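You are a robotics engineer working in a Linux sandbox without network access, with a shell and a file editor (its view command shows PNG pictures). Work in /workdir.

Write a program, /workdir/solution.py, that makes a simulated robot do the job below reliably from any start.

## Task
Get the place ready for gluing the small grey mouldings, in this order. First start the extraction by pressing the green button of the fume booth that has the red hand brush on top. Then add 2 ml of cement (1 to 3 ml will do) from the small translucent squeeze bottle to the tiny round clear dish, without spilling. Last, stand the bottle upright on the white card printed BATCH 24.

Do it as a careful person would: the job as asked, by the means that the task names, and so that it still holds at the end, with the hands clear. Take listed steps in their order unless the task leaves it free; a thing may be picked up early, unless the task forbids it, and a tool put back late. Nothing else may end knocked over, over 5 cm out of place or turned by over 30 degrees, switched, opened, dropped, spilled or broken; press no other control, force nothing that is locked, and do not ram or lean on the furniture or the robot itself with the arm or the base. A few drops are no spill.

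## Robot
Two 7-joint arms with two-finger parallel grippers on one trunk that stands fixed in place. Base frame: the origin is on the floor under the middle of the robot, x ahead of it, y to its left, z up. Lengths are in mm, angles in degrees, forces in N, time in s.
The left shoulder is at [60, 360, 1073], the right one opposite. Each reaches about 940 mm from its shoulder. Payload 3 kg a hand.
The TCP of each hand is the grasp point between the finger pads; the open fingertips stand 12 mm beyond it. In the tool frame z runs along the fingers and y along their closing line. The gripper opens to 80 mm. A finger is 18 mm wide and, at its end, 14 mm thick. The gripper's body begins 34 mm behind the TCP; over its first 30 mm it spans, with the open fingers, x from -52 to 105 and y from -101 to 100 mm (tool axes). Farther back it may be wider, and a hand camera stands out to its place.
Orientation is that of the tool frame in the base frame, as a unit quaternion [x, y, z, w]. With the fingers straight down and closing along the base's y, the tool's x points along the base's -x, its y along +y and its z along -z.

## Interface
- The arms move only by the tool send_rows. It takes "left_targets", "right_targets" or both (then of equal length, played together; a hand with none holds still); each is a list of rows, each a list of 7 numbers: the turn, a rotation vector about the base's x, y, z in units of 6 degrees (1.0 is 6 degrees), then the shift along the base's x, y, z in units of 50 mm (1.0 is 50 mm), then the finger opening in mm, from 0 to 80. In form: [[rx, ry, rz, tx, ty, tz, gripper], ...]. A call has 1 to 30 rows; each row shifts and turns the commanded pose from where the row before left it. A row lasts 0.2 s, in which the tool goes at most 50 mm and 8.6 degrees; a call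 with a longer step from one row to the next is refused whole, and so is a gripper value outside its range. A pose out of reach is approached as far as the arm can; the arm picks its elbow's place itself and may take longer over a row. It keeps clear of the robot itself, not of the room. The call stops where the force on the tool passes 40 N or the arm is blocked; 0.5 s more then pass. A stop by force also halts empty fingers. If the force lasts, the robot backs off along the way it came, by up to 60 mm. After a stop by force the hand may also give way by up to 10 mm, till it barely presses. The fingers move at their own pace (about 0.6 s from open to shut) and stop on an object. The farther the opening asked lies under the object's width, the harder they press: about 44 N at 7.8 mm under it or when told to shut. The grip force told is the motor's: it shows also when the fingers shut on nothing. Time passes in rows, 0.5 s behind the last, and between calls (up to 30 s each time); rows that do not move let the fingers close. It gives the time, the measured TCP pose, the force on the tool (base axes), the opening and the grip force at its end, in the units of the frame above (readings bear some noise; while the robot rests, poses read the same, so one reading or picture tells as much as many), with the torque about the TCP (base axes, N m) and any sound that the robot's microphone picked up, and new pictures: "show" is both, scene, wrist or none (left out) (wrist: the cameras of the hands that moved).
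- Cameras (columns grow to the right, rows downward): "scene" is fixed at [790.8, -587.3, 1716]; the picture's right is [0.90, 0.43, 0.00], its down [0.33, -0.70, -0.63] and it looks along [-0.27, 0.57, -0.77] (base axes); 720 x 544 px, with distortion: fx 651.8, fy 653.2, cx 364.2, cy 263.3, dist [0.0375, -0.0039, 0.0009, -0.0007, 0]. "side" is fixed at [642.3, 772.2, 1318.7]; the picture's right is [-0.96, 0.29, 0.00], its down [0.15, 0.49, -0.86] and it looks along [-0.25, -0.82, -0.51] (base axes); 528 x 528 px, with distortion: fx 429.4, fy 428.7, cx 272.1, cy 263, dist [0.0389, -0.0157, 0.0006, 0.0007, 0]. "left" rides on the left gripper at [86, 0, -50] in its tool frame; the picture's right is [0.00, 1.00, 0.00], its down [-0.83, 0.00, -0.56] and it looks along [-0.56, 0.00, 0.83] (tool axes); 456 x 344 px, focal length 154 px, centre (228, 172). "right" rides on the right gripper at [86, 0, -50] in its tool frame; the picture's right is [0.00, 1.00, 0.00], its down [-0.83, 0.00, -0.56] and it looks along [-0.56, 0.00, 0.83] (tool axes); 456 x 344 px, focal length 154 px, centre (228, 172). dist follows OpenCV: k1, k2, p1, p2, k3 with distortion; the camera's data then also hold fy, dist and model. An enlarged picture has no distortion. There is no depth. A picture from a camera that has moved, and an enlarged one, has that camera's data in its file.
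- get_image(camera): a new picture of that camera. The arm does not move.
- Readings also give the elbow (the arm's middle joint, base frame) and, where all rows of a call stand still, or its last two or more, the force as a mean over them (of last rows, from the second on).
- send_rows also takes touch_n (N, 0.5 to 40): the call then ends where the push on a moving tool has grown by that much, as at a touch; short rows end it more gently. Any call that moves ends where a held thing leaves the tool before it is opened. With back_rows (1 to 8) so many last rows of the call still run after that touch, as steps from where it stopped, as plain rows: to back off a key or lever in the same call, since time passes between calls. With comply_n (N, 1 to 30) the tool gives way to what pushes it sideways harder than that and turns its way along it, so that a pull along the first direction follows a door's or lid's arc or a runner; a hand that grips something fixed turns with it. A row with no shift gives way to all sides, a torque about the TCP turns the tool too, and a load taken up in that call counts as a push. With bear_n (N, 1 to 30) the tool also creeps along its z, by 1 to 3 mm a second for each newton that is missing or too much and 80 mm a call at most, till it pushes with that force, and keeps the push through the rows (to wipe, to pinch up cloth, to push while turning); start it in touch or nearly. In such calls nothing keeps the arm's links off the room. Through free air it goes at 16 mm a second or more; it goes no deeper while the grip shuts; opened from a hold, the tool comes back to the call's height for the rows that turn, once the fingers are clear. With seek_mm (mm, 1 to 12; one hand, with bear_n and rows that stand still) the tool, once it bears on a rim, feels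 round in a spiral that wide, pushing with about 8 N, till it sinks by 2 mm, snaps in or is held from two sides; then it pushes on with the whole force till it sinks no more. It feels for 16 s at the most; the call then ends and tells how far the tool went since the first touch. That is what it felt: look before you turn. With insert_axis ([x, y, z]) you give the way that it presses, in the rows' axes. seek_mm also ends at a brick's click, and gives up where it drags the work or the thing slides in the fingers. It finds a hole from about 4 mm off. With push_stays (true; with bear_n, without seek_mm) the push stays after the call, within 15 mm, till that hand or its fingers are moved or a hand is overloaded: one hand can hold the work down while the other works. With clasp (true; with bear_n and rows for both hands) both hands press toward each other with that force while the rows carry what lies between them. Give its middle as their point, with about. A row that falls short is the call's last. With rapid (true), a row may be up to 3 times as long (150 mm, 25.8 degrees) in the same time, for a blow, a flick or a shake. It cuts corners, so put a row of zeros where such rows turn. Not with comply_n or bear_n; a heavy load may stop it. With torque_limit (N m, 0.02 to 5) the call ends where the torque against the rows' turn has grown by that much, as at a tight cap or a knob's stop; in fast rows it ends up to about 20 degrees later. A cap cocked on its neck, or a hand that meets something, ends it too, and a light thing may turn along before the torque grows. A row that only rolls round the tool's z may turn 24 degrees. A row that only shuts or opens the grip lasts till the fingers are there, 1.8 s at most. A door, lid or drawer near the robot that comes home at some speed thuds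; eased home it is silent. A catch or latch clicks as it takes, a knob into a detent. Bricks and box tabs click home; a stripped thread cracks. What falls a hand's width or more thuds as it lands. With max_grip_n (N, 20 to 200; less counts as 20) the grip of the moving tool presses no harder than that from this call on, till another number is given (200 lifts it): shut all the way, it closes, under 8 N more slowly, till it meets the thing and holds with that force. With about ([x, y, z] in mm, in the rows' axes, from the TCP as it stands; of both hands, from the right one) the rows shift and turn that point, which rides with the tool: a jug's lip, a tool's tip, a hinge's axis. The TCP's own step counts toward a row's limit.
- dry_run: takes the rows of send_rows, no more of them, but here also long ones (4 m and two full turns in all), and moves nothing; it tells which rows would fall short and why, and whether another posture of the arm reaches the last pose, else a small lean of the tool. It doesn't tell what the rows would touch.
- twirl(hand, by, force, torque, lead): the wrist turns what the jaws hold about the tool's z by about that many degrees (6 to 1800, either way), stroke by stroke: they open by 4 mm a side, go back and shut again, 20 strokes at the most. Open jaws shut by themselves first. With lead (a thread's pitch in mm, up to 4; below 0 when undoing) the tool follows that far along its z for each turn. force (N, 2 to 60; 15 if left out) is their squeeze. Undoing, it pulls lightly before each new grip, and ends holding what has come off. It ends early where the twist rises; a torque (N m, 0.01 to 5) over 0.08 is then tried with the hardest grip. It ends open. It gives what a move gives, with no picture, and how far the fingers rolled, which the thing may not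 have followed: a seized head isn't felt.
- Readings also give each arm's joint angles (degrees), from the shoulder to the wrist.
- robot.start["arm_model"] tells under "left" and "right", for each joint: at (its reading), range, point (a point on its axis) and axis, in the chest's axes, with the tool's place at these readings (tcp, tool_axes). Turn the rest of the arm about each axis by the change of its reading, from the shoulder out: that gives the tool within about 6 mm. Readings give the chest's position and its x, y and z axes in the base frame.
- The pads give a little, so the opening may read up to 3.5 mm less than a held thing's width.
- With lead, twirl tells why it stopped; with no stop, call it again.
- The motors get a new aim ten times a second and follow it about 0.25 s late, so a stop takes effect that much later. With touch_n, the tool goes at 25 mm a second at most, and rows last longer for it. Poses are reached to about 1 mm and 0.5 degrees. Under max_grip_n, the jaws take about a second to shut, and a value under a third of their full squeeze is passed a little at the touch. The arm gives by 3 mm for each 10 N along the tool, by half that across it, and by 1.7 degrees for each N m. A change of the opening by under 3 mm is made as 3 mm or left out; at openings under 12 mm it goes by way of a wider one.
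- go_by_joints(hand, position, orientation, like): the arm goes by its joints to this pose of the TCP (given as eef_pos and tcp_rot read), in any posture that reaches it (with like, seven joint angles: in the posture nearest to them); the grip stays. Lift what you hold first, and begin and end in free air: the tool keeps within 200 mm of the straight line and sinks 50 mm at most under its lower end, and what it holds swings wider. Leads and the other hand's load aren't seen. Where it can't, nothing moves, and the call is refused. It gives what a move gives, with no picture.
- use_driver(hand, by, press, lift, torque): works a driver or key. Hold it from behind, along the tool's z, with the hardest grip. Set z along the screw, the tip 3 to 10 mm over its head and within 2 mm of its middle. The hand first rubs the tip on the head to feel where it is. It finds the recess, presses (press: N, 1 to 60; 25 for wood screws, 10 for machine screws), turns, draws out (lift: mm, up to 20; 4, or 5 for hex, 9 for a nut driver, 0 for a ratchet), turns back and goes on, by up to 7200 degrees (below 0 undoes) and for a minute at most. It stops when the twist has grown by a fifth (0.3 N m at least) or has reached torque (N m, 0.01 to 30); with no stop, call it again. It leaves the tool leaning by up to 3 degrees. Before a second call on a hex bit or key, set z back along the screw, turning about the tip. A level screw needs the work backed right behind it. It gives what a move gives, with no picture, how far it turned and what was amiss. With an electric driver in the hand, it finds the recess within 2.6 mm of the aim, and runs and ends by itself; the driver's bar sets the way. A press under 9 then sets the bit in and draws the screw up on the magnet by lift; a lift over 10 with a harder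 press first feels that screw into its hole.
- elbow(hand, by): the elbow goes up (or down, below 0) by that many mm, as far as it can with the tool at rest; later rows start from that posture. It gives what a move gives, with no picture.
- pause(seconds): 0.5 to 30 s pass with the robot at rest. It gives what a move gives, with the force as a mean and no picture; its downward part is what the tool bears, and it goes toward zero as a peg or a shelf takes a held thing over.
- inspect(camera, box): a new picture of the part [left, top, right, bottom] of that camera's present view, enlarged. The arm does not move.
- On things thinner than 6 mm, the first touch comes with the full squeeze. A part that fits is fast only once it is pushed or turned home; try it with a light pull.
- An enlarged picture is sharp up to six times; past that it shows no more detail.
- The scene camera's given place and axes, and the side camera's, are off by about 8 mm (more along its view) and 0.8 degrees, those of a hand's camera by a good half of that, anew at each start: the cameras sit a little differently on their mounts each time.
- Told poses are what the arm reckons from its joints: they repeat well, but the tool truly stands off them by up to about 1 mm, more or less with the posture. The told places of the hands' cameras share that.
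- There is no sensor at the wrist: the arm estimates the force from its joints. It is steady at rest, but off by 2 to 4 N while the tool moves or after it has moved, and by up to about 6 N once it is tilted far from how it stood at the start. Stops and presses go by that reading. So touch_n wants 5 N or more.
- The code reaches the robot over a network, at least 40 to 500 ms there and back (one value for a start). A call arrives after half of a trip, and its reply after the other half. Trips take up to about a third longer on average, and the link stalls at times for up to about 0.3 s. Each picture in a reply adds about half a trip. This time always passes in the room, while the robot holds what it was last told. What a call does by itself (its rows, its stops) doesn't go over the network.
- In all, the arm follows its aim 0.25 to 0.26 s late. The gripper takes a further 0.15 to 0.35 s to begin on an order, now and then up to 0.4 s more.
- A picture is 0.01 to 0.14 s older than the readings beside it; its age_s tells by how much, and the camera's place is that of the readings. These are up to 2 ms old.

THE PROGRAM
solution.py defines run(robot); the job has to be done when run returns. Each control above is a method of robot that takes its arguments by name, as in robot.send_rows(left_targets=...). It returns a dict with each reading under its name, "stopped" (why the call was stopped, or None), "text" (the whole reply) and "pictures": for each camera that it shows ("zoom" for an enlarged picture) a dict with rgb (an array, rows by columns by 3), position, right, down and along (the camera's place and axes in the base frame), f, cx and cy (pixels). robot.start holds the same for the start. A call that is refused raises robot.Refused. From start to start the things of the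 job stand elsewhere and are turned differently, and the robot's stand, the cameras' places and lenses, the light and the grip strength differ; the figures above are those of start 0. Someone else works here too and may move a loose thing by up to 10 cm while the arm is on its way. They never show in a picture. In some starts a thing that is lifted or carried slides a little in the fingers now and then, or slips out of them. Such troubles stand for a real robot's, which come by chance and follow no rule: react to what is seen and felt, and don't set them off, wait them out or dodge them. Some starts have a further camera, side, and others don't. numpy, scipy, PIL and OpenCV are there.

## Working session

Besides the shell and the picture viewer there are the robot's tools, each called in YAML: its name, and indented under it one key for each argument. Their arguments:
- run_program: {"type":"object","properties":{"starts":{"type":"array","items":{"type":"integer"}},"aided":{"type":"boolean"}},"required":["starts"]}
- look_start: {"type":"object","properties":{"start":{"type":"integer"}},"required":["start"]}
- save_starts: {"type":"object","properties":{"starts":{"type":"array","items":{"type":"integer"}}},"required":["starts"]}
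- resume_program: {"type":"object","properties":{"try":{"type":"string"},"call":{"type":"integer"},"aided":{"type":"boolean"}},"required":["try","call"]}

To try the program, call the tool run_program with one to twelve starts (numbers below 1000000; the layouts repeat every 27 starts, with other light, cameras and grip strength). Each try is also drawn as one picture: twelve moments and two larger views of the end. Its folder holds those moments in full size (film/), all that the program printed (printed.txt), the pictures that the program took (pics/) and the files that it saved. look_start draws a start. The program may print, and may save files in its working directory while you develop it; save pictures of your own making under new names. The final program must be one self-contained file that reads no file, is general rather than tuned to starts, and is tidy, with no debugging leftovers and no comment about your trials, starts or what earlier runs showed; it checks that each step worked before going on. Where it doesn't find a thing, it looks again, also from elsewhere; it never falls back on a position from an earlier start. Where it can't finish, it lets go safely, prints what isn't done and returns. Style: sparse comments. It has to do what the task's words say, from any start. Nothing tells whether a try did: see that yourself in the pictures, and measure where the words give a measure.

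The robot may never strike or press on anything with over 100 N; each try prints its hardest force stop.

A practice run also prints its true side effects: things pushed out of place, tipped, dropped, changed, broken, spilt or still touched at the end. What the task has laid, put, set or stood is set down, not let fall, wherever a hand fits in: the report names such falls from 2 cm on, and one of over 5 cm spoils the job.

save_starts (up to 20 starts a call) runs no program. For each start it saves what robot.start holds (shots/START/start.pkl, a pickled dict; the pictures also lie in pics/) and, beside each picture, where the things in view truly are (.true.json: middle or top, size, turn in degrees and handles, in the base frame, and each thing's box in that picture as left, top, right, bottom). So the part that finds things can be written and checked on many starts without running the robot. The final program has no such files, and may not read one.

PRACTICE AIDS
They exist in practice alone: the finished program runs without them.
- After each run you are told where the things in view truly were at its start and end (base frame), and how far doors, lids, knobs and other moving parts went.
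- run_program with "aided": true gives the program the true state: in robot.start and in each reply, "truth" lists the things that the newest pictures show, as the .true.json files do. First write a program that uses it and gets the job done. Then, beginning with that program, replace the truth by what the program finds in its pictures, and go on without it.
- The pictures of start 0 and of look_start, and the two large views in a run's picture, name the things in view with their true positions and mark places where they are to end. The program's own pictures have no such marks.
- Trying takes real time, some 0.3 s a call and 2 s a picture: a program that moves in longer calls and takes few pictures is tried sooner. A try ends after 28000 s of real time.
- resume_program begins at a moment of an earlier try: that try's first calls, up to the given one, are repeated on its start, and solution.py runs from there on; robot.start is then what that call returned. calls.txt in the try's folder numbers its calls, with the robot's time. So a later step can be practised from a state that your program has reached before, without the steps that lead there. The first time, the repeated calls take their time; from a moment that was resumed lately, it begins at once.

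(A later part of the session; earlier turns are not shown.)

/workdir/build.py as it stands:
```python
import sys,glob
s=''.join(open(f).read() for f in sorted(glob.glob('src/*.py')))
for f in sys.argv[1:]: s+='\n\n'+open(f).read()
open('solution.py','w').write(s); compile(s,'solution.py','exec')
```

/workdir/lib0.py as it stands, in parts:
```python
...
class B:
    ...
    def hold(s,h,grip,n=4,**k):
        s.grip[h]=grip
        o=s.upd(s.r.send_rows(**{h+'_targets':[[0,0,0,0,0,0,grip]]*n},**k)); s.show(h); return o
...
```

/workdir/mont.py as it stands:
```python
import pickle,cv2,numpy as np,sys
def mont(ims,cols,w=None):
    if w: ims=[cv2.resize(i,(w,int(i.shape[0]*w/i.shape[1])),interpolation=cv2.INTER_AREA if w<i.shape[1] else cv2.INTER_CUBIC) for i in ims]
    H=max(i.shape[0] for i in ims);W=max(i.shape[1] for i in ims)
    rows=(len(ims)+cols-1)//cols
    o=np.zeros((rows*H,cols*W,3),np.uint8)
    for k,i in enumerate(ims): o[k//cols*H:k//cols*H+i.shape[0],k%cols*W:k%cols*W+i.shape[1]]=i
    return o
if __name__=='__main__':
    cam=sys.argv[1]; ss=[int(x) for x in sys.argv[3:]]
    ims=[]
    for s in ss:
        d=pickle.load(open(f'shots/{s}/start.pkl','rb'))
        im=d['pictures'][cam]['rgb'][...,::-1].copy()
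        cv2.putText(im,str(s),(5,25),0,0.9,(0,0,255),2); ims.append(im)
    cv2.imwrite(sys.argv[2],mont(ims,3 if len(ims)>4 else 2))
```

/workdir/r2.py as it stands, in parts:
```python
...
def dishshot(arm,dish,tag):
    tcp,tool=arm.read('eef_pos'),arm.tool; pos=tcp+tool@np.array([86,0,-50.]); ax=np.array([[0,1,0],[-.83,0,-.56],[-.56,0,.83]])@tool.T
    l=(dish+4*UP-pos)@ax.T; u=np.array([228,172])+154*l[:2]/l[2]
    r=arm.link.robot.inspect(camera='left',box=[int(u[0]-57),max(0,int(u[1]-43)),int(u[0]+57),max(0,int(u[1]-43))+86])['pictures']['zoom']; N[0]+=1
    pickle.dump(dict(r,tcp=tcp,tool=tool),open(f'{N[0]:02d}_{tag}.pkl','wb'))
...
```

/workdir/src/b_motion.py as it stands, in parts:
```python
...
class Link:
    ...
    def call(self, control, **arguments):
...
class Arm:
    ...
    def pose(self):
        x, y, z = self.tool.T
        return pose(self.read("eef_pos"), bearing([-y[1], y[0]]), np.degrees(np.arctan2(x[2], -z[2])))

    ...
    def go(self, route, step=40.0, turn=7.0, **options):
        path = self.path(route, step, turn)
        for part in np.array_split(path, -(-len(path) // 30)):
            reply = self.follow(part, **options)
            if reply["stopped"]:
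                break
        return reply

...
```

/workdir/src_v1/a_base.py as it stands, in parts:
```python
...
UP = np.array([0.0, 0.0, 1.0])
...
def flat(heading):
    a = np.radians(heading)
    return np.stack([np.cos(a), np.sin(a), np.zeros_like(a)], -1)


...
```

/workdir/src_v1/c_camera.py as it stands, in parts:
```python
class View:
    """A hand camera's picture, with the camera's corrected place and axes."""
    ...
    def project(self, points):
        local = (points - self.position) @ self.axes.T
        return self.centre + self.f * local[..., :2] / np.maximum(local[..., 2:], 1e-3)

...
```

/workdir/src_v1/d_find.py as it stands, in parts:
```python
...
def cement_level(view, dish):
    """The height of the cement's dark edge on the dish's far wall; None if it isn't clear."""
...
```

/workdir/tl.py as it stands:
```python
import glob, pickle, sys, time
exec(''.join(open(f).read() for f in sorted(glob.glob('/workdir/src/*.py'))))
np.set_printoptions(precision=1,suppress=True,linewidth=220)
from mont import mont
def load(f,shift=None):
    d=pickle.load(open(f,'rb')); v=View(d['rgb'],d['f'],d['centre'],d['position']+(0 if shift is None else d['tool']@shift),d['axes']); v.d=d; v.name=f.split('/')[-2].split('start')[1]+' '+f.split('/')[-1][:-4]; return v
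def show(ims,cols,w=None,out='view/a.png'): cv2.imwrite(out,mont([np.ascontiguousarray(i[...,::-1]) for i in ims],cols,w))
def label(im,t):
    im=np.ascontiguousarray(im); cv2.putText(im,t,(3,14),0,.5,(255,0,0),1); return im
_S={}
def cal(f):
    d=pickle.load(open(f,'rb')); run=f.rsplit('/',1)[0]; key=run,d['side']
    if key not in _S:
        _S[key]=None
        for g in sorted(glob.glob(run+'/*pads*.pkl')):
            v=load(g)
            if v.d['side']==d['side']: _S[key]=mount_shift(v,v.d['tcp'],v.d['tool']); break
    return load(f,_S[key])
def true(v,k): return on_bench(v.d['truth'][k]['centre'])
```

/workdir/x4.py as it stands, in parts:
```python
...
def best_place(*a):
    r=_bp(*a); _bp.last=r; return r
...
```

```bash
cd /workdir && cat src/d_find.py && cat dev.py x4.py && cat r2base.py
```

```text
# The booth, measured from its green button's face: ahead into the booth, to the left, over the bench.
BOOTH_FRONT, BOOTH_TOP, BOOTH_LINTEL = 8.0, 315.0, 240.0
BOOTH_SPAN, BOOTH_MOUTH = (-52.0, 665.0), (62.0, 636.0)
BENCH_MIDDLE = (-300.0, 450.0)
STATIONS = (((-390, 540), (-220, 370)), ((-250, 620), (-400, 330)), ((-170, 500), (-420, 720), (-300, 200)))
BUTTON_HEIGHT, BUTTON_RADIUS, BUTTON_DEPTH, STOP_ABOVE = 148.0, 14.0, 7.0, 87.0

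# Round things as (height, radius) circles.
BOTTLE_RADIUS, BOTTLE_BORE, BOTTLE_SHOULDER, BOTTLE_TIP = 21.0, 20.1, 48.0, 83.0
BOTTLE_RINGS = ((1.5, BOTTLE_RADIUS), (BOTTLE_SHOULDER, BOTTLE_RADIUS), (68.5, 9.8), (BOTTLE_TIP, 2.75))
NOZZLE_RADII = (1.6, 2.6)
DISH_RADIUS, DISH_BORE, DISH_TOP = 17.0, 15.2, 7.0
DISH_RINGS = ((DISH_TOP, DISH_RADIUS), (4.0, DISH_BORE))
CARD_SIZE, CARD_TOP = np.array([127.0, 76.0]), 2.0


def tints(colours):
    """Masks of the strongly red, green, blue and yellow parts."""
    hue, strength, value = np.moveaxis(cv2.cvtColor(colours.astype(np.float32), cv2.COLOR_RGB2HSV), -1, 0)
    ranges = {"red": (0, 20, 0.5), "green": (150, 26, 0.45), "blue": (218, 20, 0.55), "yellow": (54, 14, 0.55)}
    return {name: (np.abs(wrap(hue - middle)) < width) & (strength > least) & (value > 30)
            for name, (middle, width, least) in ranges.items()}


def blobs(mask):
    _, _, stats, centres = cv2.connectedComponentsWithStats(mask.astype(np.uint8))
    return list(zip(centres[1:], stats[1:, cv2.CC_STAT_AREA]))


def hulls(mask, least):
    """The convex hulls of the mask's parts that have at least so many cells."""
    filled = np.zeros(mask.shape, np.uint8)
    for outline in cv2.findContours(mask.astype(np.uint8), cv2.RETR_EXTERNAL, cv2.CHAIN_APPROX_NONE)[0]:
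        if cv2.contourArea(outline) >= least:
            cv2.fillConvexPoly(filled, cv2.convexHull(outline), 1)
    return filled > 0


def find_buttons(view):
    """The green buttons that have a red one above them."""
    masks, found = tints(view.rgb), []
    for pixel, area in blobs(masks["green"]):
        point = view.hit(pixel, BENCH + BUTTON_HEIGHT)
        depth = (point - view.position) @ view.axes[2]
        if depth < 50 or not 0.3 < area * (depth / view.f / BUTTON_RADIUS) ** 2 / np.pi < 2.5:
            continue
        above = view.project(point + STOP_ABOVE * UP)
        if any(np.linalg.norm(red - above) < 25 * view.f / depth and 0.4 < size / area < 8
               for red, size in blobs(masks["red"])):
            found.append(point)
    return found


def room_heading(view, near):
    """Of the four ways in which the furniture's level edges run, the one nearest a heading."""
    grey = cv2.cvtColor(view.rgb, cv2.COLOR_RGB2GRAY)
    ends = view.ray(cv2.createLineSegmentDetector().detect(grey)[0].reshape(-1, 2, 2))
    normals = np.cross(ends[:, 0], ends[:, 1])
    headings = near + np.arange(-45, 45, 0.1)
    off = wrap(headings[:, None] - bearing(normals.T), 90)
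    return headings[np.argmax(np.exp(-0.5 * off ** 2) @ (normals[:, :2] ** 2).sum(1))]


def level_grid(centre, reach, step, height=0.0):
    count = int(reach / step)
    offsets = (np.moveaxis(np.indices((2 * count + 1, 2 * count + 1)), 0, -1) - count) * step
    return on_bench(centre, height) + np.pad(offsets, ((0, 0), (0, 0), (0, 1)))


def mouldings(colours, seen, step):
    """Where the mouldings, which are greener than the bench, hide what is behind them."""
    green = np.log(colours[..., 1] + 10) - np.log(colours[..., 0] + 10)
    light = colours.mean(-1)
    bench = np.median(green[seen & (light >= np.median(light[seen]))])
    return ndimage.binary_dilation(ndimage.gaussian_filter(green - bench, 0.5 / step) > 0.15, iterations=max(1, round(1 / step)))


def ring_scores(view, points, radius, in_heap):
    """For each point of a level grid, how well edges follow a circle round it (1 at best)."""
    step = np.linalg.norm(points[0, 1] - points[0, 0])
    colours, seen = view.sample(points)
    if not seen.any():
        return np.zeros(seen.shape)
    bare = ~mouldings(colours, seen, step) if in_heap else np.ones_like(seen)
    edges = (slopes(colours) ** 2).sum(-1)
    size = np.abs(edges) + 1e-12
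    weight = seen * bare * size / (size + 6 * np.percentile(size[seen], 30))
    span = int(radius / step) + 4
    x, y = np.indices((2 * span + 1, 2 * span + 1)) - span
    band = np.exp(-0.5 * ((np.hypot(x, y) - radius / step) / 0.8) ** 2)
    band /= band.sum()
    radial = np.exp(-2j * np.arctan2(y, x))
    scores = np.mean([signal.fftconvolve(weight * (edges / size) ** n, band * radial ** n, "same").real
                      for n in range(1, 7 if in_heap else 4)], 0)
    return scores / np.maximum(1 - signal.fftconvolve(1.0 - bare, band, "same"), 0.45)


def round_scores(rings, view, centre, reach, step, in_heap=False):
    return np.mean([ring_scores(view, level_grid(centre, reach, step, height), radius, in_heap) for height, radius in rings], 0)


def outline_scores(edges, corners, step):
    """For each cell, how well edges face into an outline round it: (best score, its turn)."""
    span = int(np.linalg.norm(corners, axis=1).max() / step) + 5
    best, turns = np.full(edges.shape, -1.0), np.zeros(edges.shape)
    for turn in np.arange(0.0, 180.0, 2.5):
        turned = corners @ np.array([flat(turn), flat(turn + 90)])[:, :2]
        shape = cv2.fillPoly(np.zeros((2 * span + 1,) * 2, np.uint8), [np.int32(16 * (turned / step + span))], 255, cv2.LINE_AA, 4)
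        outline = slopes(shape.T[..., None] + 1e3)[..., 0]
        scores = signal.correlate(edges, outline / np.abs(outline).sum(), "same", "fft").real
        turns[scores > best] = turn
        best = np.maximum(best, scores)
    return best, turns


def card_scores(view, centre, reach, step):
    """How well a bright rectangle of the card's size, with dark print on it, lies round each point."""
    colours, seen = view.sample(level_grid(centre, reach, step, CARD_TOP))
    edges = slopes(colours).mean(-1)
    corners = CARD_SIZE / 2 * np.array([(1, 1), (-1, 1), (-1, -1), (1, -1)])
    scores, _ = outline_scores(seen * edges / (np.abs(edges) + 0.02), corners, step)
    grey = colours.mean(-1)
    ink = grey < 0.75 * ndimage.grey_closing(grey, int(9 / step) + 1)
    return scores * (ndimage.uniform_filter(1.0 * ink, int(CARD_SIZE[1] / step)) > 0.005)


def best_place(scorer, view, centre, reach, step):
    score, cell = peak(scorer(view, centre, reach, step))
    return score, level_grid(centre, reach, step)[0, 0] + [*(cell * step), 0]


def find_held(view):
    """The nozzle's tip and the shoulder's middle of a bottle seen from its tip; None if there is none."""
    def circles(height, radii, centre, reach, step):
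        score, place = best_place(partial(round_scores, [(height, r) for r in radii]), view, centre, reach, step)
        return score, place + height * UP

    def nozzle(near, rises, reach, step):
        return max((circles(near[2] - BENCH + rise, NOZZLE_RADII, near, reach, step) for rise in rises), key=lambda f: f[0])

    _, tip = nozzle(on_bench([0, 0], BOTTLE_TIP), np.arange(-15, 10, 4), 20, 0.2)
    score, tip = nozzle(tip, np.arange(-3.5, 4, 0.5), 6, 0.08)
    roundness, shoulder = circles(tip[2] - BENCH - BOTTLE_TIP + BOTTLE_SHOULDER, [BOTTLE_BORE], tip, 38, 0.3)
    return (tip, shoulder) if score > 0.35 and roundness > 0.25 else None


def crowded(view, dish):
    """Whether mouldings lie in the dish or on its rim."""
    grid = level_grid(dish, 30, 0.5, 5.0)
    hidden = mouldings(*view.sample(grid), 0.5)
    return hidden[np.linalg.norm((grid - dish)[..., :2], axis=-1) < DISH_RADIUS + 1].mean() > 0.05


def cement_level(view, dish):
    """The height of the cement's dark edge on the dish's far wall; None if it isn't clear."""
    heights = np.arange(2.0, 10.0, 0.1)
    wall = dish + DISH_BORE * flat(bearing(dish - view.position) + np.arange(-60, 60, 1.5))
    red = np.log(view.sample(wall + heights[:, None, None] * UP)[0][..., 0] + 10)
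    steps = np.median(ndimage.gaussian_filter(red, (5, 2), (1, 0)), 1)
    return heights[np.argmax(steps)] if steps.max() > 0.01 else None


def clutter(view, points):
    """Where small dark things lie on the bench, among a level grid of points."""
    colours, seen = view.sample(points)
    red = colours[..., 0].astype(np.uint8)
    dark = (red < 0.76 * cv2.medianBlur(red, 61)) | tints(colours)["red"]
    return ndimage.binary_opening(dark & seen, np.ones((2, 2)))


# How to score a thing; its radius and height; the grid's step from afar and from near; the least
# score from near; how many places are worth a look.
Kind = namedtuple("Kind", "scorer radius top coarse fine least guesses")
KINDS = {"bottle": Kind(partial(round_scores, BOTTLE_RINGS), BOTTLE_RADIUS, BOTTLE_TIP, 1.0, 0.4, 0.22, 3),
         "card": Kind(card_scores, 74.0, CARD_TOP, 2.0, 1.0, 0.45, 2),
         "dish": Kind(partial(round_scores, DISH_RINGS, in_heap=True), DISH_RADIUS, DISH_TOP, 1.0, 0.3, 0.26, 12)}


import pickle as _pk
np.set_printoptions(precision=1, suppress=True, linewidth=200)
TRUTH = {}
_call = Link.call
def _note(reply):
    T = reply.get('truth') or []
    for t in (T['things'] if isinstance(T, dict) else T): TRUTH[t['name']] = t
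def _call2(self, control, **a):
    r = _call(self, control, **a); _note(r); return r
Link.call = _call2
def thing(k):
    for n, t in TRUTH.items():
        if k in n: return t
_N = [0]
def keep(name, view, arm=None, **more):
    _N[0] += 1
    d = dict(rgb=view.rgb, position=view.position, axes=view.axes, f=view.f, centre=view.centre, truth={k: thing(k) for k in ('green start button of the left', 'bottle', 'dish', 'card')}, **more)
    if arm: d.update(tcp=arm.read('eef_pos'), tool=arm.tool, opening=float(arm.read('opening')), side=arm.side)
    _pk.dump(d, open(f'{_N[0]:02d}_{name}.pkl', 'wb'))
# logging wrappers round the real program (works aided or not)
LOG=[]
def _t(s): return f"{s.link.state['time']:.0f}"
_look=Camera.look
def look(s,points=None): s.last=v=_look(s,points); return v
Camera.look=look
_bp=best_place
def best_place(*a):
    r=_bp(*a); _bp.last=r; return r
_sight=Job.sight
def sight(s,name,near,base=0.):
    ok=_sight(s,name,near,base); sc,p=_bp.last; t=thing(name); keep(name,s.arm.camera.last,s.arm,near=near,score=sc,place=p)
    print(f"{_t(s)} {name[0]}{'' if ok else ' NO'} {sc:.2f}", f"e{gap(p,t['centre']):.1f}" if t else p[:2], f"d{gap(p,near):.0f}" if gap(p,near)>6 else '',end='| '); return ok
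Job.sight=sight
_meas=Hold.measured
def measured(s,arm):
    h=_meas(s,arm); keep('hold',arm.camera.last,arm,hold=(s.pitch,s.foot))
    print('h NO|' if h is None else f"h{s.shift_to(h):.1f} p{h.pitch:.0f} {h.foot}|" if s.shift_to(h)>2.5 else '.',end=''); return h
Hold.measured=measured
_surv=Job.survey
def survey(s,st):
    vs=_surv(s,st); [keep('survey',v,s.arm) for v in vs]; print('survey',end='| '); return vs
Job.survey=survey
_fing=Arm.fingers
def fingers(s,o,rows=4,**k):
    f=_fing(s,o,rows,**k)
    if s.hold: print(f'{f:.1f}' if o==0 else f'({f:.1f})',end=' ')
    return f
Arm.fingers=fingers
_sq=Job.squeeze
def squeeze(s,*x):
    a=s.arm; z=lambda n:keep(n,a.camera.look(around(s.places['dish'],32,high=12)),a,place=s.places['dish'])
    print('\nSQ h%.0f l%d'%x,end=' '); _sq(s,*x); z('poured'); print(f"given {s.given:.2f}/{s.dose:.2f}",end='| ')
Job.squeeze=squeeze
_go=Arm.go
def go(s,route,step=40.,turn=7.,**k):
    try: r=_go(s,route,step,turn,**k)
    except Failure as f: print('EXC',f,s.pose,s.read('opening'),end='| '); raise
    if step==2 and s.hold: print('touch' if r['stopped'] else 'notouch',f"{s.pose[2]-route[0][2]-2:.1f}",end='| ')
    return r
Arm.go=go
JOB=[]; _init=Job.__init__
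def init(s,robot): _note(robot.start); _init(s,robot); JOB.append(s)
Job.__init__=init
_cal=Camera.calibrate
def calibrate(s):
    o=s.offset; ok=_cal(s)
    if not ok: print('CAL NO',end='| '); keep('pads',s.last,s.arm)
    return ok
Camera.calibrate=calibrate
_dl=Job.dish_level
def dish_level(s):
    l=_dl(s); keep('level',s.arm.camera.last,s.arm,place=s.places['dish']); print('LV',l and round(l,1),end='| '); return l
Job.dish_level=dish_level
_sa=Job.stand_aside
def stand_aside(s): print('ASIDE',end='| '); _sa(s)
Job.stand_aside=stand_aside

import pickle
np.set_printoptions(precision=1,suppress=True)
Camera.__init__=lambda s,a:None
N=[0]
def run(robot):
    link=Link(robot); arm=Arm(link,'left',Obstacles()); arm.opening=SHUT
    def shot(tag):
        r=robot.inspect(camera='left',box=[168,160,288,250]); N[0]+=1
        pickle.dump(dict(rgb=r['pictures']['zoom']['rgb']),open(f'{N[0]:02d}_{tag}.pkl','wb'))
    def wait(n,tag,s=.5):
        for _ in range(n): link.call('pause',seconds=s); print(tag,arm.read('grip_force'),end=' '); shot(tag)
    hold=Hold(65.39,np.array([-35,-.5,15.8])); route=pour_route(hold,np.array([473.1,316.3,750.]),105,105,7)
    exec(EXP,{**globals(),**locals()})
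def follow(arm,path,openings):
    path=np.array(path)
    tools = np.concatenate([arm.tool[None], attitude(path[:, 3], path[:, 4])])
    turns = Rotation.from_matrix(tools[1:] @ tools[:-1].transpose(0, 2, 1)).as_rotvec(degrees=True)
    shifts = np.diff(path[:, :3], axis=0, prepend=arm.read("eef_pos")[None])
    rows=np.c_[turns/6,shifts/50,openings]; arm.opening=openings[-1]
    return arm.link.call('send_rows',left_targets=rows.tolist())
def dip_path(hold,aim,h,lift,n):
    down=[hold.pose(aim+(z+lift)*UP,h,t,83) for t,z in ((80,50.5),(87,41),(94,32.5),(100.5,25))]
    ring=[hold.pose(aim+(18.5+lift)*UP-2.5*np.cos(a)*flat(h)+4.5*np.sin(a)*flat(h+90),h,106,83) for a in np.arange(n+1)*np.pi/3]
    return down,ring
def dips(arm,hold,aim,h,lift,n,count,depth):
    down,ring=dip_path(hold,aim,h,lift,n); tot=0
    arm.go(down[:1],step=10,turn=4)
    for k in range(count):
        e=arm.fingers(41.4-depth,5) if depth else float(arm.read('grip_force'))
        path=down[1:]+ring+down[::-1]
        follow(arm,path,[arm.opening]*4+[0.]*(len(path)-4)); f=float(arm.read('grip_force')); tot+=f-e
        print('%.1f>%.1f'%(e,f),end=' ')
    print('sum',tot)
def raster(arm,hold,z,tilt=106):
    r=np.array(pour_route(hold,np.array([503.1,306.3,750.]),105,105,7)); arm.go(r[2:],step=10,turn=4)
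    pts=[(497+(36 if (k//2+k)%2 else 0),305-2*(k//2)) for k in range(40)]
    t=arm.link.state['time']
    arm.go([hold.pose(np.array([*pts[0],750+z]),105,tilt,83)],step=10,turn=6)
    arm.go([hold.pose(np.array([*p,750+z]),105,tilt,83) for p in pts],step=1.5)
    print('exposure',arm.link.state['time']-t)
def dishshot(arm,dish,tag):
    tcp,tool=arm.read('eef_pos'),arm.tool; pos=tcp+tool@np.array([86,0,-50.]); ax=np.array([[0,1,0],[-.83,0,-.56],[-.56,0,.83]])@tool.T
    l=(dish+4*UP-pos)@ax.T; u=np.array([228,172])+154*l[:2]/l[2]
    r=arm.link.robot.inspect(camera='left',box=[int(u[0]-57),max(0,int(u[1]-43)),int(u[0]+57),max(0,int(u[1]-43))+86])['pictures']['zoom']; N[0]+=1
    pickle.dump(dict(r,tcp=tcp,tool=tool),open(f'{N[0]:02d}_{tag}.pkl','wb'))
VEE=((87,41),(94,33),(100.5,27),(106,23),(106,20.5),(106,18.5),(106,20.5),(106,23),(106,26),(106,29),(100.5,33),(94,38),(87,44),(80,50))
FLAT=DIP
def onedip(arm,hold,dish,prof,lift,side=1,sq=False):
    globals()['DIP']=prof
    path=dip_route(hold,dish,105,lift,side); path[-1]=pour_route(hold,dish,105,105,7)[-1]
    e=arm.fingers(41.4-1.8,5) if sq else 0
    arm.follow(path,openings=np.where(np.arange(len(path))<4,arm.opening,0.))
    if sq: print(e,arm.read('grip_force'))
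```

```bash
cd /workdir && diff src_v1/e_job.py src/e_job.py | head -250; ls runs | tail -30; cat t_lv9.py
```

```text
5,7c5,11
< LOOK_TILT, POUR_TILT, POUR_HEIGHT, POUR_SHORT = 38.0, 106.0, 18.5, 10.0
< ML_PER_NEWTON, ML_ON_TILTING = 0.118, 0.1
< DOSE, CROWDED_DOSE = 1.9, 1.35  # mouldings in the dish leave less room
---
> LOOK_TILT, POUR_SHORT = 38.0, 10.0
> # The bottle's tilt and its tip's height: on the way in over the dish, and row by row through a dip.
> LEAD_IN = ((LOOK_TILT, 97), (55, 83), (70, 64), (80, 50))
> DIP = ((87, 41), (94, 32), (100.5, 25), (106, 21), (106, 20), (106, 19), (106, 18.5), (106, 18.5), (106, 18.5),
>        (106, 19.5), (100.5, 26), (94, 33), (87, 41), LEAD_IN[-1])
> SQUEEZE_ROW, ML_PER_NEWTON = 4, 0.12
> DOSE, CROWDED_DOSE = 1.9, 1.45  # mouldings in the dish leave less room
25a30,32
>     def place(self, arm):
>         return arm.read("eef_pos") + arm.tool @ self.foot
> 
35c42
<         found = find_held(view.reframed(tcp + tool @ self.foot, tool @ self.axes.T, hide_hand=False))
---
>         found = find_held(view.reframed(self.place(arm), tool @ self.axes.T, hide_hand=False))
48,49c55,56
<     """Each easing of the grip lets air into the bottle, and each squeeze drives cement out by its force."""
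<     HIGHEST_EASED, LEAST_RISE = 14.5, 4.5  # the gripper does not answer to smaller steps
---
>     """Easing the grip lets air into the bottle, and shutting it drives cement out by the force's rise."""
>     HIGHEST_EASED, MOST_RISE = 14.0, 10.0  # the gripper ignores a smaller stroke; a larger one overshoots the dish
55,77c62,73
<     def share(self, ml):
<         """The force's rise in each of the gentlest equal strokes that give so much."""
<         least, total = max(self.firm - self.HIGHEST_EASED, self.LEAST_RISE), ml / ML_PER_NEWTON
<         return max(least, total / max(1, int(total / least + 0.25)))
< 
<     def stroke(self, rise):
<         """Ease the grip by about so many N and shut it again; give the force's true rise."""
<         depth = (self.firm - rise) / self.stiffness
<         eased = self.arm.fingers(self.width - depth, 5)
<         firm = self.arm.fingers(SHUT, 8)
<         if abs(self.arm.read("opening") - self.width) > 5:
<             raise Slid("the bottle moved in the fingers")
<         if firm - eased < 2:
<             self.stiffness *= 1.25
<             return 0.0
<         self.stiffness, self.firm = max(eased, 4.0) / depth, firm
<         return firm - eased
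< 
<     def gauge(self, ml):
<         """Try strokes while the bottle stands, till they have the strength wanted."""
<         for _ in range(5):
<             if abs(self.stroke(self.share(ml)) - self.share(ml)) < 1:
<                 return
---
>     def ease(self, ml):
>         """Ease the grip for the first of the fewest equal strokes that give so much, and give its force."""
>         total = ml / ML_PER_NEWTON
>         wanted = min(self.firm - total / np.ceil(total / self.MOST_RISE), self.HIGHEST_EASED - 1)
>         for tolerance in (1.9, 1.9, 2.2, 2.6, 3.0, 3.5):
>             depth = wanted / self.stiffness
>             eased = self.arm.fingers(self.width - depth, 5)
>             if abs(eased - wanted) < tolerance and eased < self.HIGHEST_EASED:
>                 return eased
>             self.stiffness *= np.clip(eased / wanted, 0.6, 1.5) ** 0.75
>             self.firm = self.arm.fingers(SHUT, 6)
>         raise Slid("the grip could not be eased")
84a81,88
> def dip_route(hold, dish, heading, lift, side=1):
>     """Nozzle down and up again. It circles meanwhile, as cement may run on from a nozzle that stands still."""
>     angles = side * np.radians(60) * (np.arange(len(DIP)) - SQUEEZE_ROW)
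>     tips = (dish - (POUR_SHORT + 2.5 * np.cos(angles))[:, None] * flat(heading)
>             + 4.5 * np.sin(angles)[:, None] * flat(heading + 90))
>     return np.array([hold.pose(tip + (height + lift) * UP, heading, tilt, BOTTLE_TIP) for tip, (tilt, height) in zip(tips, DIP)])
> 
> 
86c90
<     """From upright before the dish, by a half tilt for a last look, to the nozzle just over it."""
---
>     """From upright before the dish, by a half tilt for a last look, to the nozzle over it, still dry."""
88,92c92,94
<     route = [hold.pose(dish - 85 * flat(come) + CARRY * UP, come),
<              hold.pose(dish - 45 * flat(come) + 99 * UP, come, LOOK_TILT, BOTTLE_TIP)]
<     for tilt, height in ((LOOK_TILT, 97), (55, 83), (70, 64), (90, 37), (POUR_TILT, POUR_HEIGHT)):
<         route.append(hold.pose(aim + (height + lift * (tilt > 60)) * UP, heading, tilt, BOTTLE_TIP))
<     return route
---
>     return [hold.pose(dish - 85 * flat(come) + CARRY * UP, come),
>             hold.pose(dish - 45 * flat(come) + 99 * UP, come, LOOK_TILT, BOTTLE_TIP),
>             *(hold.pose(aim + (height + lift * (tilt > 60)) * UP, heading, tilt, BOTTLE_TIP) for tilt, height in LEAD_IN)]
116c118
<         self.button = self.facing = self.pump = self.taken = None
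---
>         self.button = self.facing = self.pump = self.taken = self.level = None
313c315
<         """Note how the bottle sits in the hand, and give how far it has shifted since the last look."""
---
>         """Note how the bottle sits in the hand, and see that it has not slid since it was taken."""
318c320
<         shift, arm.hold = arm.hold.shift_to(hold), hold
---
>         arm.hold = hold
321c323,333
<         return shift
---
> 
>     def carry(self, way):
>         """Follow the way in short legs, so that a bottle which has slid is not dragged far."""
>         arm = self.arm
>         path = arm.path(way, 20, 6)
>         feet = np.vstack([arm.pose, path])
>         feet = feet[:, :3] + attitude(feet[:, 3], feet[:, 4]) @ arm.hold.foot
>         travel = np.cumsum(np.linalg.norm(np.diff(feet, axis=0), axis=1))
>         for leg in np.split(path, np.flatnonzero(np.diff(travel // 45)) + 1):
>             arm.go(leg, step=25)
>             self.check_hold()
344,345d355
<             if self.wanting():
<                 self.pump.gauge(self.wanting() - ML_ON_TILTING)
351c361
<         """Stand the bottle on the nearest bare spot on the way back to where it was taken."""
---
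>         """Stand the bottle where it has come down, or on the nearest bare spot back toward its old place."""
355,358c365,369
<         foot, home = on_bench(arm.read("eef_pos") + arm.tool @ arm.hold.foot), self.places["bottle"]
<         if gap(foot, home) < 12 and abs(arm.pose[4] - arm.hold.pitch) < 15:
<             return self.lower(foot, arm.pose[3], arm.hold.pitch - arm.pose[4])
<         spots = np.linspace(foot, home, 8)
---
>         foot, home = arm.hold.place(arm), self.places["bottle"]
>         tilt = arm.hold.pitch - arm.pose[4]
>         if foot[2] < BENCH + 10 and abs(tilt) < 18:
>             return self.lower(on_bench(foot), arm.pose[3], tilt)
>         spots = np.linspace(on_bench(foot), home, 8)
368,371c379,382
<         near = set_route(arm.hold, point, heading, tilt)[-1]
<         for force in (7, 12):
<             arm.go([near - [0, 0, 7, 0, 0]], step=1.5, touch_n=force)
<             if arm.pose[2] < near[2] - 3:
---
>         for force in (7, 10, 14):
>             arm.go([set_route(arm.hold, point, heading, tilt)[-1] - [0, 0, 7, 0, 0]], step=2, touch_n=force)
>             arm.hold = arm.hold.measured(arm) or arm.hold
>             if arm.pose[2] < set_route(arm.hold, point, heading, tilt)[-1][2]:
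391,392c402,403
<         """The ml still to add; none once the dose is nearly reached."""
<         return self.dose - self.given if self.given < 0.9 * self.dose else 0.0
---
>         """The ml still to add; none once the dose is nearer than the smallest stroke."""
>         return self.dose - self.given if self.given < self.dose - 0.35 else 0.0
400c411,413
<                 break
---
>                 return
>             hold, dish = arm.hold, self.places["dish"]
>             plans = [[*pour_route(hold, dish, *option), *dip_route(hold, dish, *option[1:])[2:9]] for option in options]
402c415
<                 index, way, rest = arm.choose([pour_route(arm.hold, self.places["dish"], *o) for o in options], bonus, carry_leads)
---
>                 index, way, rest = arm.choose(plans, bonus, carry_leads)
406,407c419,421
<             arm.go(way, step=25, turn=6)
<             before, earlier = self.look_at_dish(), self.given
---
>             come, heading, lift = way[-1, 3], rest[-1, 3], options[index][2]
>             self.carry(way)
>             self.level = self.level or self.dish_level()
409c423,424
<             if self.check_hold() > 4 or not self.still_there("dish", 6):
---
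>             self.check_hold()
>             if hold.shift_to(arm.hold) > 4 or not self.still_there("dish", 6):
411c426
<             route = pour_route(arm.hold, self.places["dish"], way[-1, 3], rest[-1, 3], options[index][2])
---
>             route = pour_route(arm.hold, self.places["dish"], come, heading, lift)
413c428
<             self.squeeze()
---
>             self.squeeze(heading, lift)
415,425c430,438
<             self.check_level(before, self.look_at_dish(), earlier)
<             self.check_hold(limit=7.0 if self.wanting() else 12.0)
<         if self.wanting():
<             raise Failure(f"only about {self.given:.1f} ml were added")
< 
<     def squeeze(self):
<         arm = self.arm
<         self.given += ML_ON_TILTING
<         for _ in range(5):
<             hold = arm.hold.measured(arm)
<             if not self.wanting() or hold and arm.hold.shift_to(hold) > 6:
---
>             self.check_level()
>             self.check_hold()
>         raise Failure(f"only about {self.given:.1f} ml were added")
> 
>     def squeeze(self, heading, lift):
>         """Dip by dip: ease the grip with the nozzle dry, and shut it with the nozzle down."""
>         arm, hold = self.arm, self.arm.hold
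>         for side in (1, -1, 1, -1):
>             if not self.wanting():
427,439c440,458
<             self.given += ML_PER_NEWTON * self.pump.stroke(self.pump.share(self.wanting()))
<             self.link.call("pause", seconds=2.5)
< 
<     def look_at_dish(self):
<         return self.arm.camera.look(around(self.places["dish"], DISH_RADIUS + 7, high=DISH_TOP))
< 
<     def check_level(self, before, after, earlier):
<         """Where the dish shows that it has got too little, that counts instead of the strokes."""
<         low, high = (cement_level(view, self.places["dish"]) for view in (before, after))
<         if self.dose == DOSE and low and high and high < DISH_TOP - 1:
<             gain = max(high - low, 0) * np.pi * DISH_BORE ** 2 / 1000
<             if gain < 0.6 * (self.given - earlier):
<                 self.given = earlier + gain
---
>             eased = self.pump.ease(self.wanting())
>             seen = hold.measured(arm)
>             if seen is None or hold.shift_to(seen) > 5:
>                 arm.fingers(SHUT, 6)
>                 return
>             path = dip_route(hold, self.places["dish"], heading, lift, side)
>             arm.follow(path, openings=np.where(np.arange(len(path)) < SQUEEZE_ROW, arm.opening, SHUT))
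>             self.given += ML_PER_NEWTON * max(arm.read("grip_force") - eased, 0)
> 
>     def dish_level(self):
>         dish = self.places["dish"]
>         return cement_level(self.arm.camera.look(around(dish, DISH_RADIUS + 7, high=DISH_TOP)), dish)
> 
>     def check_level(self):
>         """If the dish shows that it has got too little, one more stroke is due."""
>         level = self.dish_level()
>         if self.dose == DOSE and self.level and level and level < DISH_TOP - 1.2 and not self.wanting():
>             if (level - self.level) * np.pi * DISH_BORE ** 2 < 1000:
>                 self.dose = self.given + 0.8
455,456c474,476
<             arm.go(way, step=25, turn=6)
<             if self.check_hold(limit=12.0) < 4 and self.still_there("card", 8):
---
>             hold = arm.hold
>             self.carry(way)
>             if hold.shift_to(arm.hold) < 4 and self.still_there("card", 8):
458c478
<                 arm.go(set_route(arm.hold, *stance)[1:], step=15)
---
>                 self.carry(set_route(arm.hold, *stance)[1:2])
022_start57
022_start82
023_start77
023_start82
023_start83
023_start85
023_start86
023_start88
024_start83
025_start83
026_start83
027_start83
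028_start110
028_start56
029_start83
030_start83
031_start83
032_start83
033_start83
034_start83
035_start83
036_start83
037_start83
038_start83
039_start109
039_start112
039_start115
039_start137
040_start83
041_start83
from tl import *
def loadz(f):
    d=pickle.load(open(f,'rb')); 
    v=View(d['rgb'],d['f'],np.array([d['cx'],d['cy']])-.5,np.array(d['position']),np.array([d[k] for k in ('right','down','along')])); v.hide_hand=False; return v
ims=[]
for f in sorted(glob.glob(sys.argv[1]+'/*.pkl')):
    v=loadz(f); near=np.array([473.1,316.3,750])
    sc,p=best_place(partial(round_scores,[(7.,17.)]),v,near,28,.15)
    hs=np.arange(1.,10,.05); wall=p+15.2*flat(bearing(p-v.position)+np.arange(-100,100,1.5))
    c=v.sample(wall+hs[::-1,None,None]*UP)[0]
    print(f[-14:],'%.2f'%sc,p[:2],cement_level(v,p))
    c=np.clip(c*130/np.median(c),0,255); c=np.clip((c-130)*2.5+130,0,255).astype(np.uint8); c[::20,:6]=(255,0,0)
    ims.append(label(c,f.split('/')[-1][:-4]))
show(ims,7)
```

```bash
cd /workdir && cat tl.py mk.py; tail -n 14 r2.py; ls runs/041_start83 runs/039_start137 runs/039_start115| tr '\n' ' '; cat runs/041_start83/printed.txt | head
```

```text
import glob, pickle, sys, time
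exec(''.join(open(f).read() for f in sorted(glob.glob('/workdir/src/*.py'))))
np.set_printoptions(precision=1,suppress=True,linewidth=220)
from mont import mont
def load(f,shift=None):
    d=pickle.load(open(f,'rb')); v=View(d['rgb'],d['f'],d['centre'],d['position']+(0 if shift is None else d['tool']@shift),d['axes']); v.d=d; v.name=f.split('/')[-2].split('start')[1]+' '+f.split('/')[-1][:-4]; return v
def show(ims,cols,w=None,out='view/a.png'): cv2.imwrite(out,mont([np.ascontiguousarray(i[...,::-1]) for i in ims],cols,w))
def label(im,t):
    im=np.ascontiguousarray(im); cv2.putText(im,t,(3,14),0,.5,(255,0,0),1); return im
_S={}
def cal(f):
    d=pickle.load(open(f,'rb')); run=f.rsplit('/',1)[0]; key=run,d['side']
    if key not in _S:
        _S[key]=None
        for g in sorted(glob.glob(run+'/*pads*.pkl')):
            v=load(g)
            if v.d['side']==d['side']: _S[key]=mount_shift(v,v.d['tcp'],v.d['tool']); break
    return load(f,_S[key])
def true(v,k): return on_bench(v.d['truth'][k]['centre'])
import sys,cv2,pickle,glob
from mont import mont
out,cols,w=sys.argv[1],int(sys.argv[2]),int(sys.argv[3])
ims=[]
for f in sys.argv[4:]:
    im=pickle.load(open(f,'rb'))['rgb'][...,::-1].copy()
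    cv2.putText(im,f.split('/')[-2][4:].replace('start','')+' '+f.split('/')[-1][:-4],(3,16),0,.55,(0,0,255),2); ims.append(im)
cv2.imwrite(out,mont(ims,cols,w or None))
VEE=((87,41),(94,33),(100.5,27),(106,23),(106,20.5),(106,18.5),(106,20.5),(106,23),(106,26),(106,29),(100.5,33),(94,38),(87,44),(80,50))
FLAT=DIP
def onedip(arm,hold,dish,prof,lift,side=1,sq=False):
    globals()['DIP']=prof
    path=dip_route(hold,dish,105,lift,side); path[-1]=pour_route(hold,dish,105,105,7)[-1]
    e=arm.fingers(41.4-1.8,5) if sq else 0
    arm.follow(path,openings=np.where(np.arange(len(path))<4,arm.opening,0.))
    if sq: print(e,arm.read('grip_force'))
EXP="""
dish=np.array([473.1,316.3,750.]); arm.go(route[2:],step=10,turn=4); dishshot(arm,dish,'start')
for tag,prof,lift in (('vee0',VEE,0),('vee7',VEE,7),('flat7',FLAT,7)):
    onedip(arm,hold,dish,prof,lift)
    for t in (1,2,2,3): link.call('pause',seconds=t); dishshot(arm,dish,tag)
"""
runs/039_start115: 01_survey.pkl 02_survey.pkl 03_bottle.pkl 04_card.pkl 05_dish.pkl 06_bottle.pkl 07_hold.pkl 08_hold.pkl 09_hold.pkl 10_hold.pkl 11_hold.pkl 12_hold.pkl 13_level.pkl 14_hold.pkl 15_dish.pkl 16_hold.pkl 17_hold.pkl 18_poured.pkl 19_level.pkl 20_hold.pkl 21_hold.pkl 22_hold.pkl 23_hold.pkl 24_hold.pkl 25_hold.pkl 26_card.pkl 27_hold.pkl 28_hold.pkl 29_hold.pkl 30_bottle.pkl calls.txt film film.png pics printed.txt solution.py  runs/039_start137: 01_survey.pkl 02_survey.pkl 03_bottle.pkl 04_card.pkl 05_dish.pkl 06_bottle.pkl 07_hold.pkl 08_hold.pkl 09_hold.pkl 10_hold.pkl 11_level.pkl 12_hold.pkl 13_dish.pkl 14_hold.pkl 15_hold.pkl 16_poured.pkl 17_level.pkl 18_hold.pkl 19_hold.pkl 20_hold.pkl 21_dish.pkl 22_hold.pkl 23_poured.pkl 24_level.pkl 25_hold.pkl 26_hold.pkl 27_hold.pkl 28_hold.pkl 29_card.pkl 30_hold.pkl 31_hold.pkl 32_hold.pkl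 33_bottle.pkl calls.txt film film.png pics printed.txt solution.py  runs/041_start83: 01_start.pkl 02_vee0.pkl 03_vee0.pkl 04_vee0.pkl 05_vee0.pkl 06_vee7.pkl 07_vee7.pkl 08_vee7.pkl 09_vee7.pkl 10_flat7.pkl 11_flat7.pkl 12_flat7.pkl 13_flat7.pkl calls.txt film film.png pics printed.txt solution.py 
```

```bash
cd /workdir && cat > t_lv10.py <<'E'
from tl import *
d=pickle.load(open(sorted(glob.glob('runs/027_start83/*hold.pkl'))[0],'rb')); OFF=(d['position']-d['tcp'])@d['tool']; print(d['side'],OFF)
def loadz(f):
    d=pickle.load(open(f,'rb')); 
    v=View(d['rgb'],d['f'],np.array([d['cx'],d['cy']])-.5,d['tcp']+d['tool']@OFF,np.array([d[k] for k in ('right','down','along')])); v.hide_hand=False; return v
ims=[]
for f in sorted(glob.glob(sys.argv[1]+'/*.pkl'))[::int(sys.argv[2])]:
    v=loadz(f); near=np.array([473.1,316.3,750])
    sc,p=best_place(partial(round_scores,[(7.,17.)]),v,near,28,.15)
    print(f[-14:],'%.2f'%sc,p[:2],cement_level(v,p),v.position-p)
    im=v.rgb.copy()
    for h,r in ((7,17),(0,17)):
        for q in v.project(p+h*UP+r*flat(np.arange(0,360,15.))): cv2.circle(im,tuple(np.int32(q+.5)),1,(255,0,0),-1)
    ims.append(label(im,f.split('/')[-1][:-4]))
show(ims,4)
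E
python t_lv10.py runs/041_start83 2
```

```text
left [ 88.2   1.4 -57.1]
3/01_start.pkl 0.41 [472.7 316. ] 4.100000000000001 [-8.5 44.6 82. ]
83/03_vee0.pkl 0.35 [472.4 315.9] 6.300000000000004 [-10.4  45.2  82.3]
83/05_vee0.pkl 0.36 [472.4 315.9] 6.200000000000004 [-10.5  45.2  82.3]
83/07_vee7.pkl 0.40 [472.4 315.9] 8.000000000000005 [-9.  45.7 81.8]
83/09_vee7.pkl 0.38 [472.3 315.9] 7.900000000000006 [-9.  45.7 81.8]
3/11_flat7.pkl 0.40 [472.8 315.7] None [-9.2 44.7 82.6]
3/13_flat7.pkl 0.41 [472.8 315.7] None [-9.2 44.7 82.6]
```

View /workdir/view/a.png

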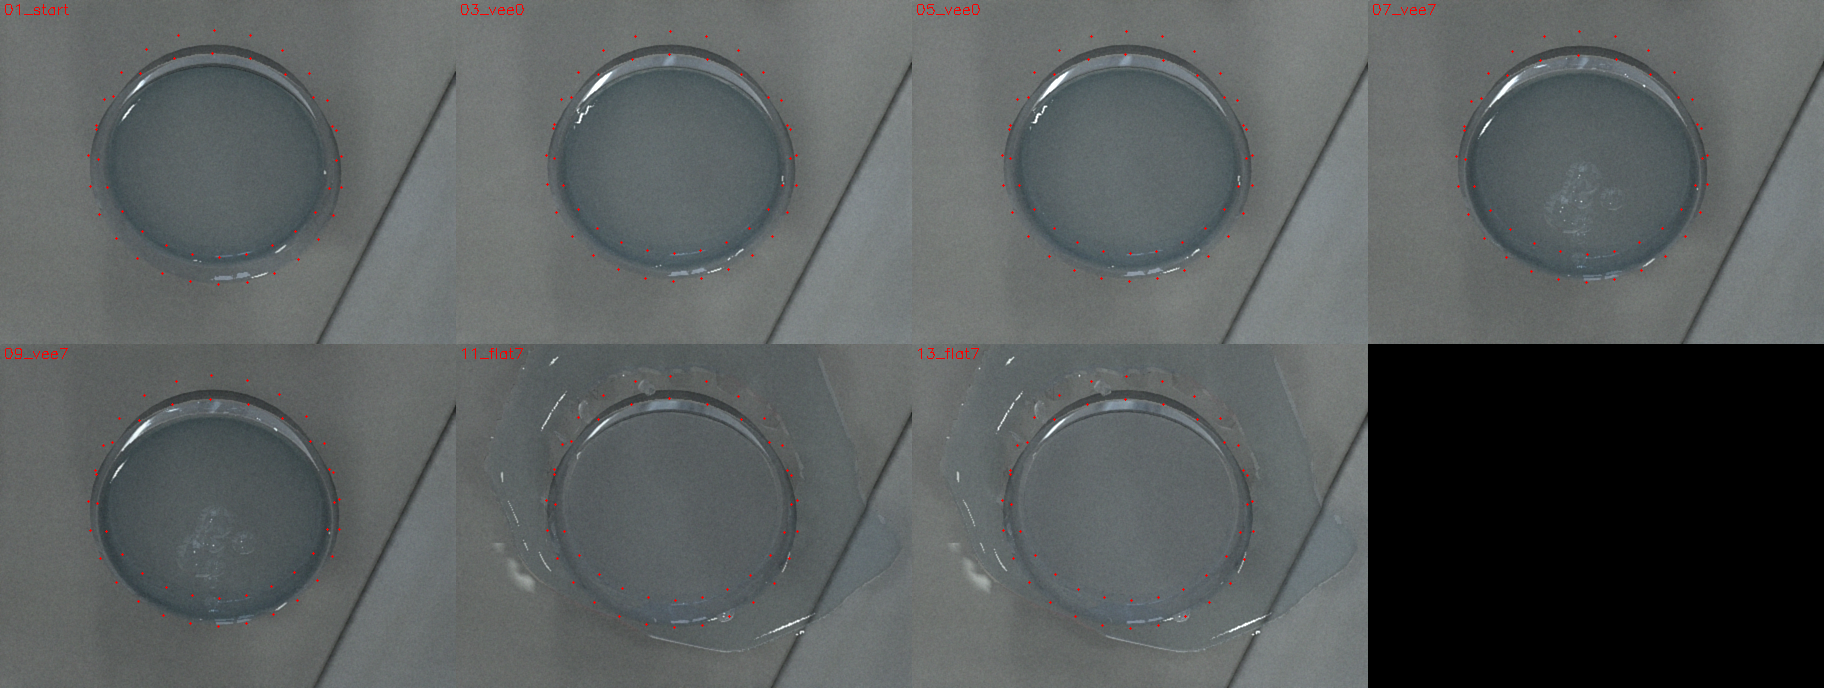

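```bash
cd /workdir && cp r2base.py r2.py && cat >> r2.py <<'E'
EXP="""
dish=np.array([473.1,316.3,750.]); arm.go(route[2:],step=10,turn=4); aim=dish-10*flat(105)
arm.go([hold.pose(aim+25.5*UP,105,92,83)],step=5,turn=2)
for t in np.arange(93,102.1,1):
    arm.go([hold.pose(aim+25.5*UP,105,t,83)],step=5,turn=.5); link.call('pause',seconds=3); dishshot(arm,dish,'t%d'%t); print(t,(arm.pose)[4],end='|')
"""
E
python build.py r2.py
```

```text
(no output)
```

resume_program:
  try: "023_start83"
  call: 54

```text
start 83: the program ran to its end; ended at 148 s after 32 calls; force stops 0; side effects: glue bottle tipped; harm booked: pinch n (glue bottle, law squeeze: 0.0 to 17.1); glue bottle is still touched; picture: runs/042_start83/film.png
truly, at the start (base frame, mm): green start button of the left fume booth middle [844.0, -213.0, 898.0], slid to -0.0 (shut 0.0, open 4.0); squeeze bottle of plastic cement middle [562.0, 254.0, 791.0], turned 67.0 degrees; clear cement dish middle [473.0, 316.0, 753.0], turned -9.0 degrees; batch card middle [364.0, 299.0, 751.0], turned 97.0 degrees; cone peg middle [586.0, 204.0, 752.0], turned 150.0 degrees; cone peg middle [606.0, 220.0, 752.0], turned -70.0 degrees; cone peg middle [602.0, 201.0, 752.0], turned 160.0 degrees; cone peg middle [620.0, 221.0, 752.0], turned 10.0 degrees; cone peg middle [594.0, 187.0, 752.0], turned -30.0 degrees; plain-headed moulding middle [650.0, 277.0, 754.0], turned -65.0 degrees; cone peg middle [586.0, 173.0, 752.0], turned 70.0 degrees; small moulding middle [661.0, 351.0, 752.0], turned -90.0 degrees; cone peg middle [615.0, 195.0, 752.0], turned -10.0 degrees; cone peg middle [632.0, 208.0, 752.0], turned -120.0 degrees; cone peg middle [607.0, 181.0, 752.0], turned 25.0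 degrees; small moulding middle [674.0, 333.0, 752.0], turned -40.0 degrees
truly, at the end (base frame, mm): green start button of the left fume booth middle [844.0, -213.0, 898.0], slid to -0.0 (shut 0.0, open 4.0); squeeze bottle of plastic cement middle [487.0, 267.0, 784.0], turned 179.0 degrees; clear cement dish middle [473.0, 316.0, 753.0], turned -9.0 degrees; batch card middle [364.0, 299.0, 751.0], turned 97.0 degrees; cone peg middle [586.0, 204.0, 752.0], turned 150.0 degrees; cone peg middle [606.0, 220.0, 752.0], turned -70.0 degrees; cone peg middle [602.0, 201.0, 752.0], turned 160.0 degrees; cone peg middle [594.0, 187.0, 752.0], turned -30.0 degrees; cone peg middle [586.0, 173.0, 752.0], turned 70.0 degrees; cone peg middle [620.0, 221.0, 752.0], turned 10.0 degrees; cone peg middle [615.0, 195.0, 752.0], turned -10.0 degrees; cone peg middle [607.0, 181.0, 752.0], turned 25.0 degrees; cone peg middle [632.0, 208.0, 752.0], turned -120.0 degrees; cone peg middle [630.0, 192.0, 752.0], turned 110.0 degrees; plain-headed moulding middle [650.0, 277.0, 754.0], turned -65.0 degrees; small moulding middle [661.0, 351.0, 752.0], turned -90.0 degrees
truly, parts that move: green start button of the left fume booth slides from 0 (shut) to 4 (open) mm: -0 at the start, -0 to -0 on the way, -0 at the end
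93.0 -28.04705723407267|94.0 -28.39610481717727|95.0 -29.622157423466557|96.0 -30.411624259347423|97.0 -31.967391825646892|98.0 -32.47627279016869|99.0 -33.44565090925181|100.0 -34.60709426387755|101.0 -35.797971363555206|102.0 -36.354918841929404|
```

```bash
cd /workdir && python mk.py view/a.png 4 456 runs/042_start83/*.pkl
```

```text
(no output)
```

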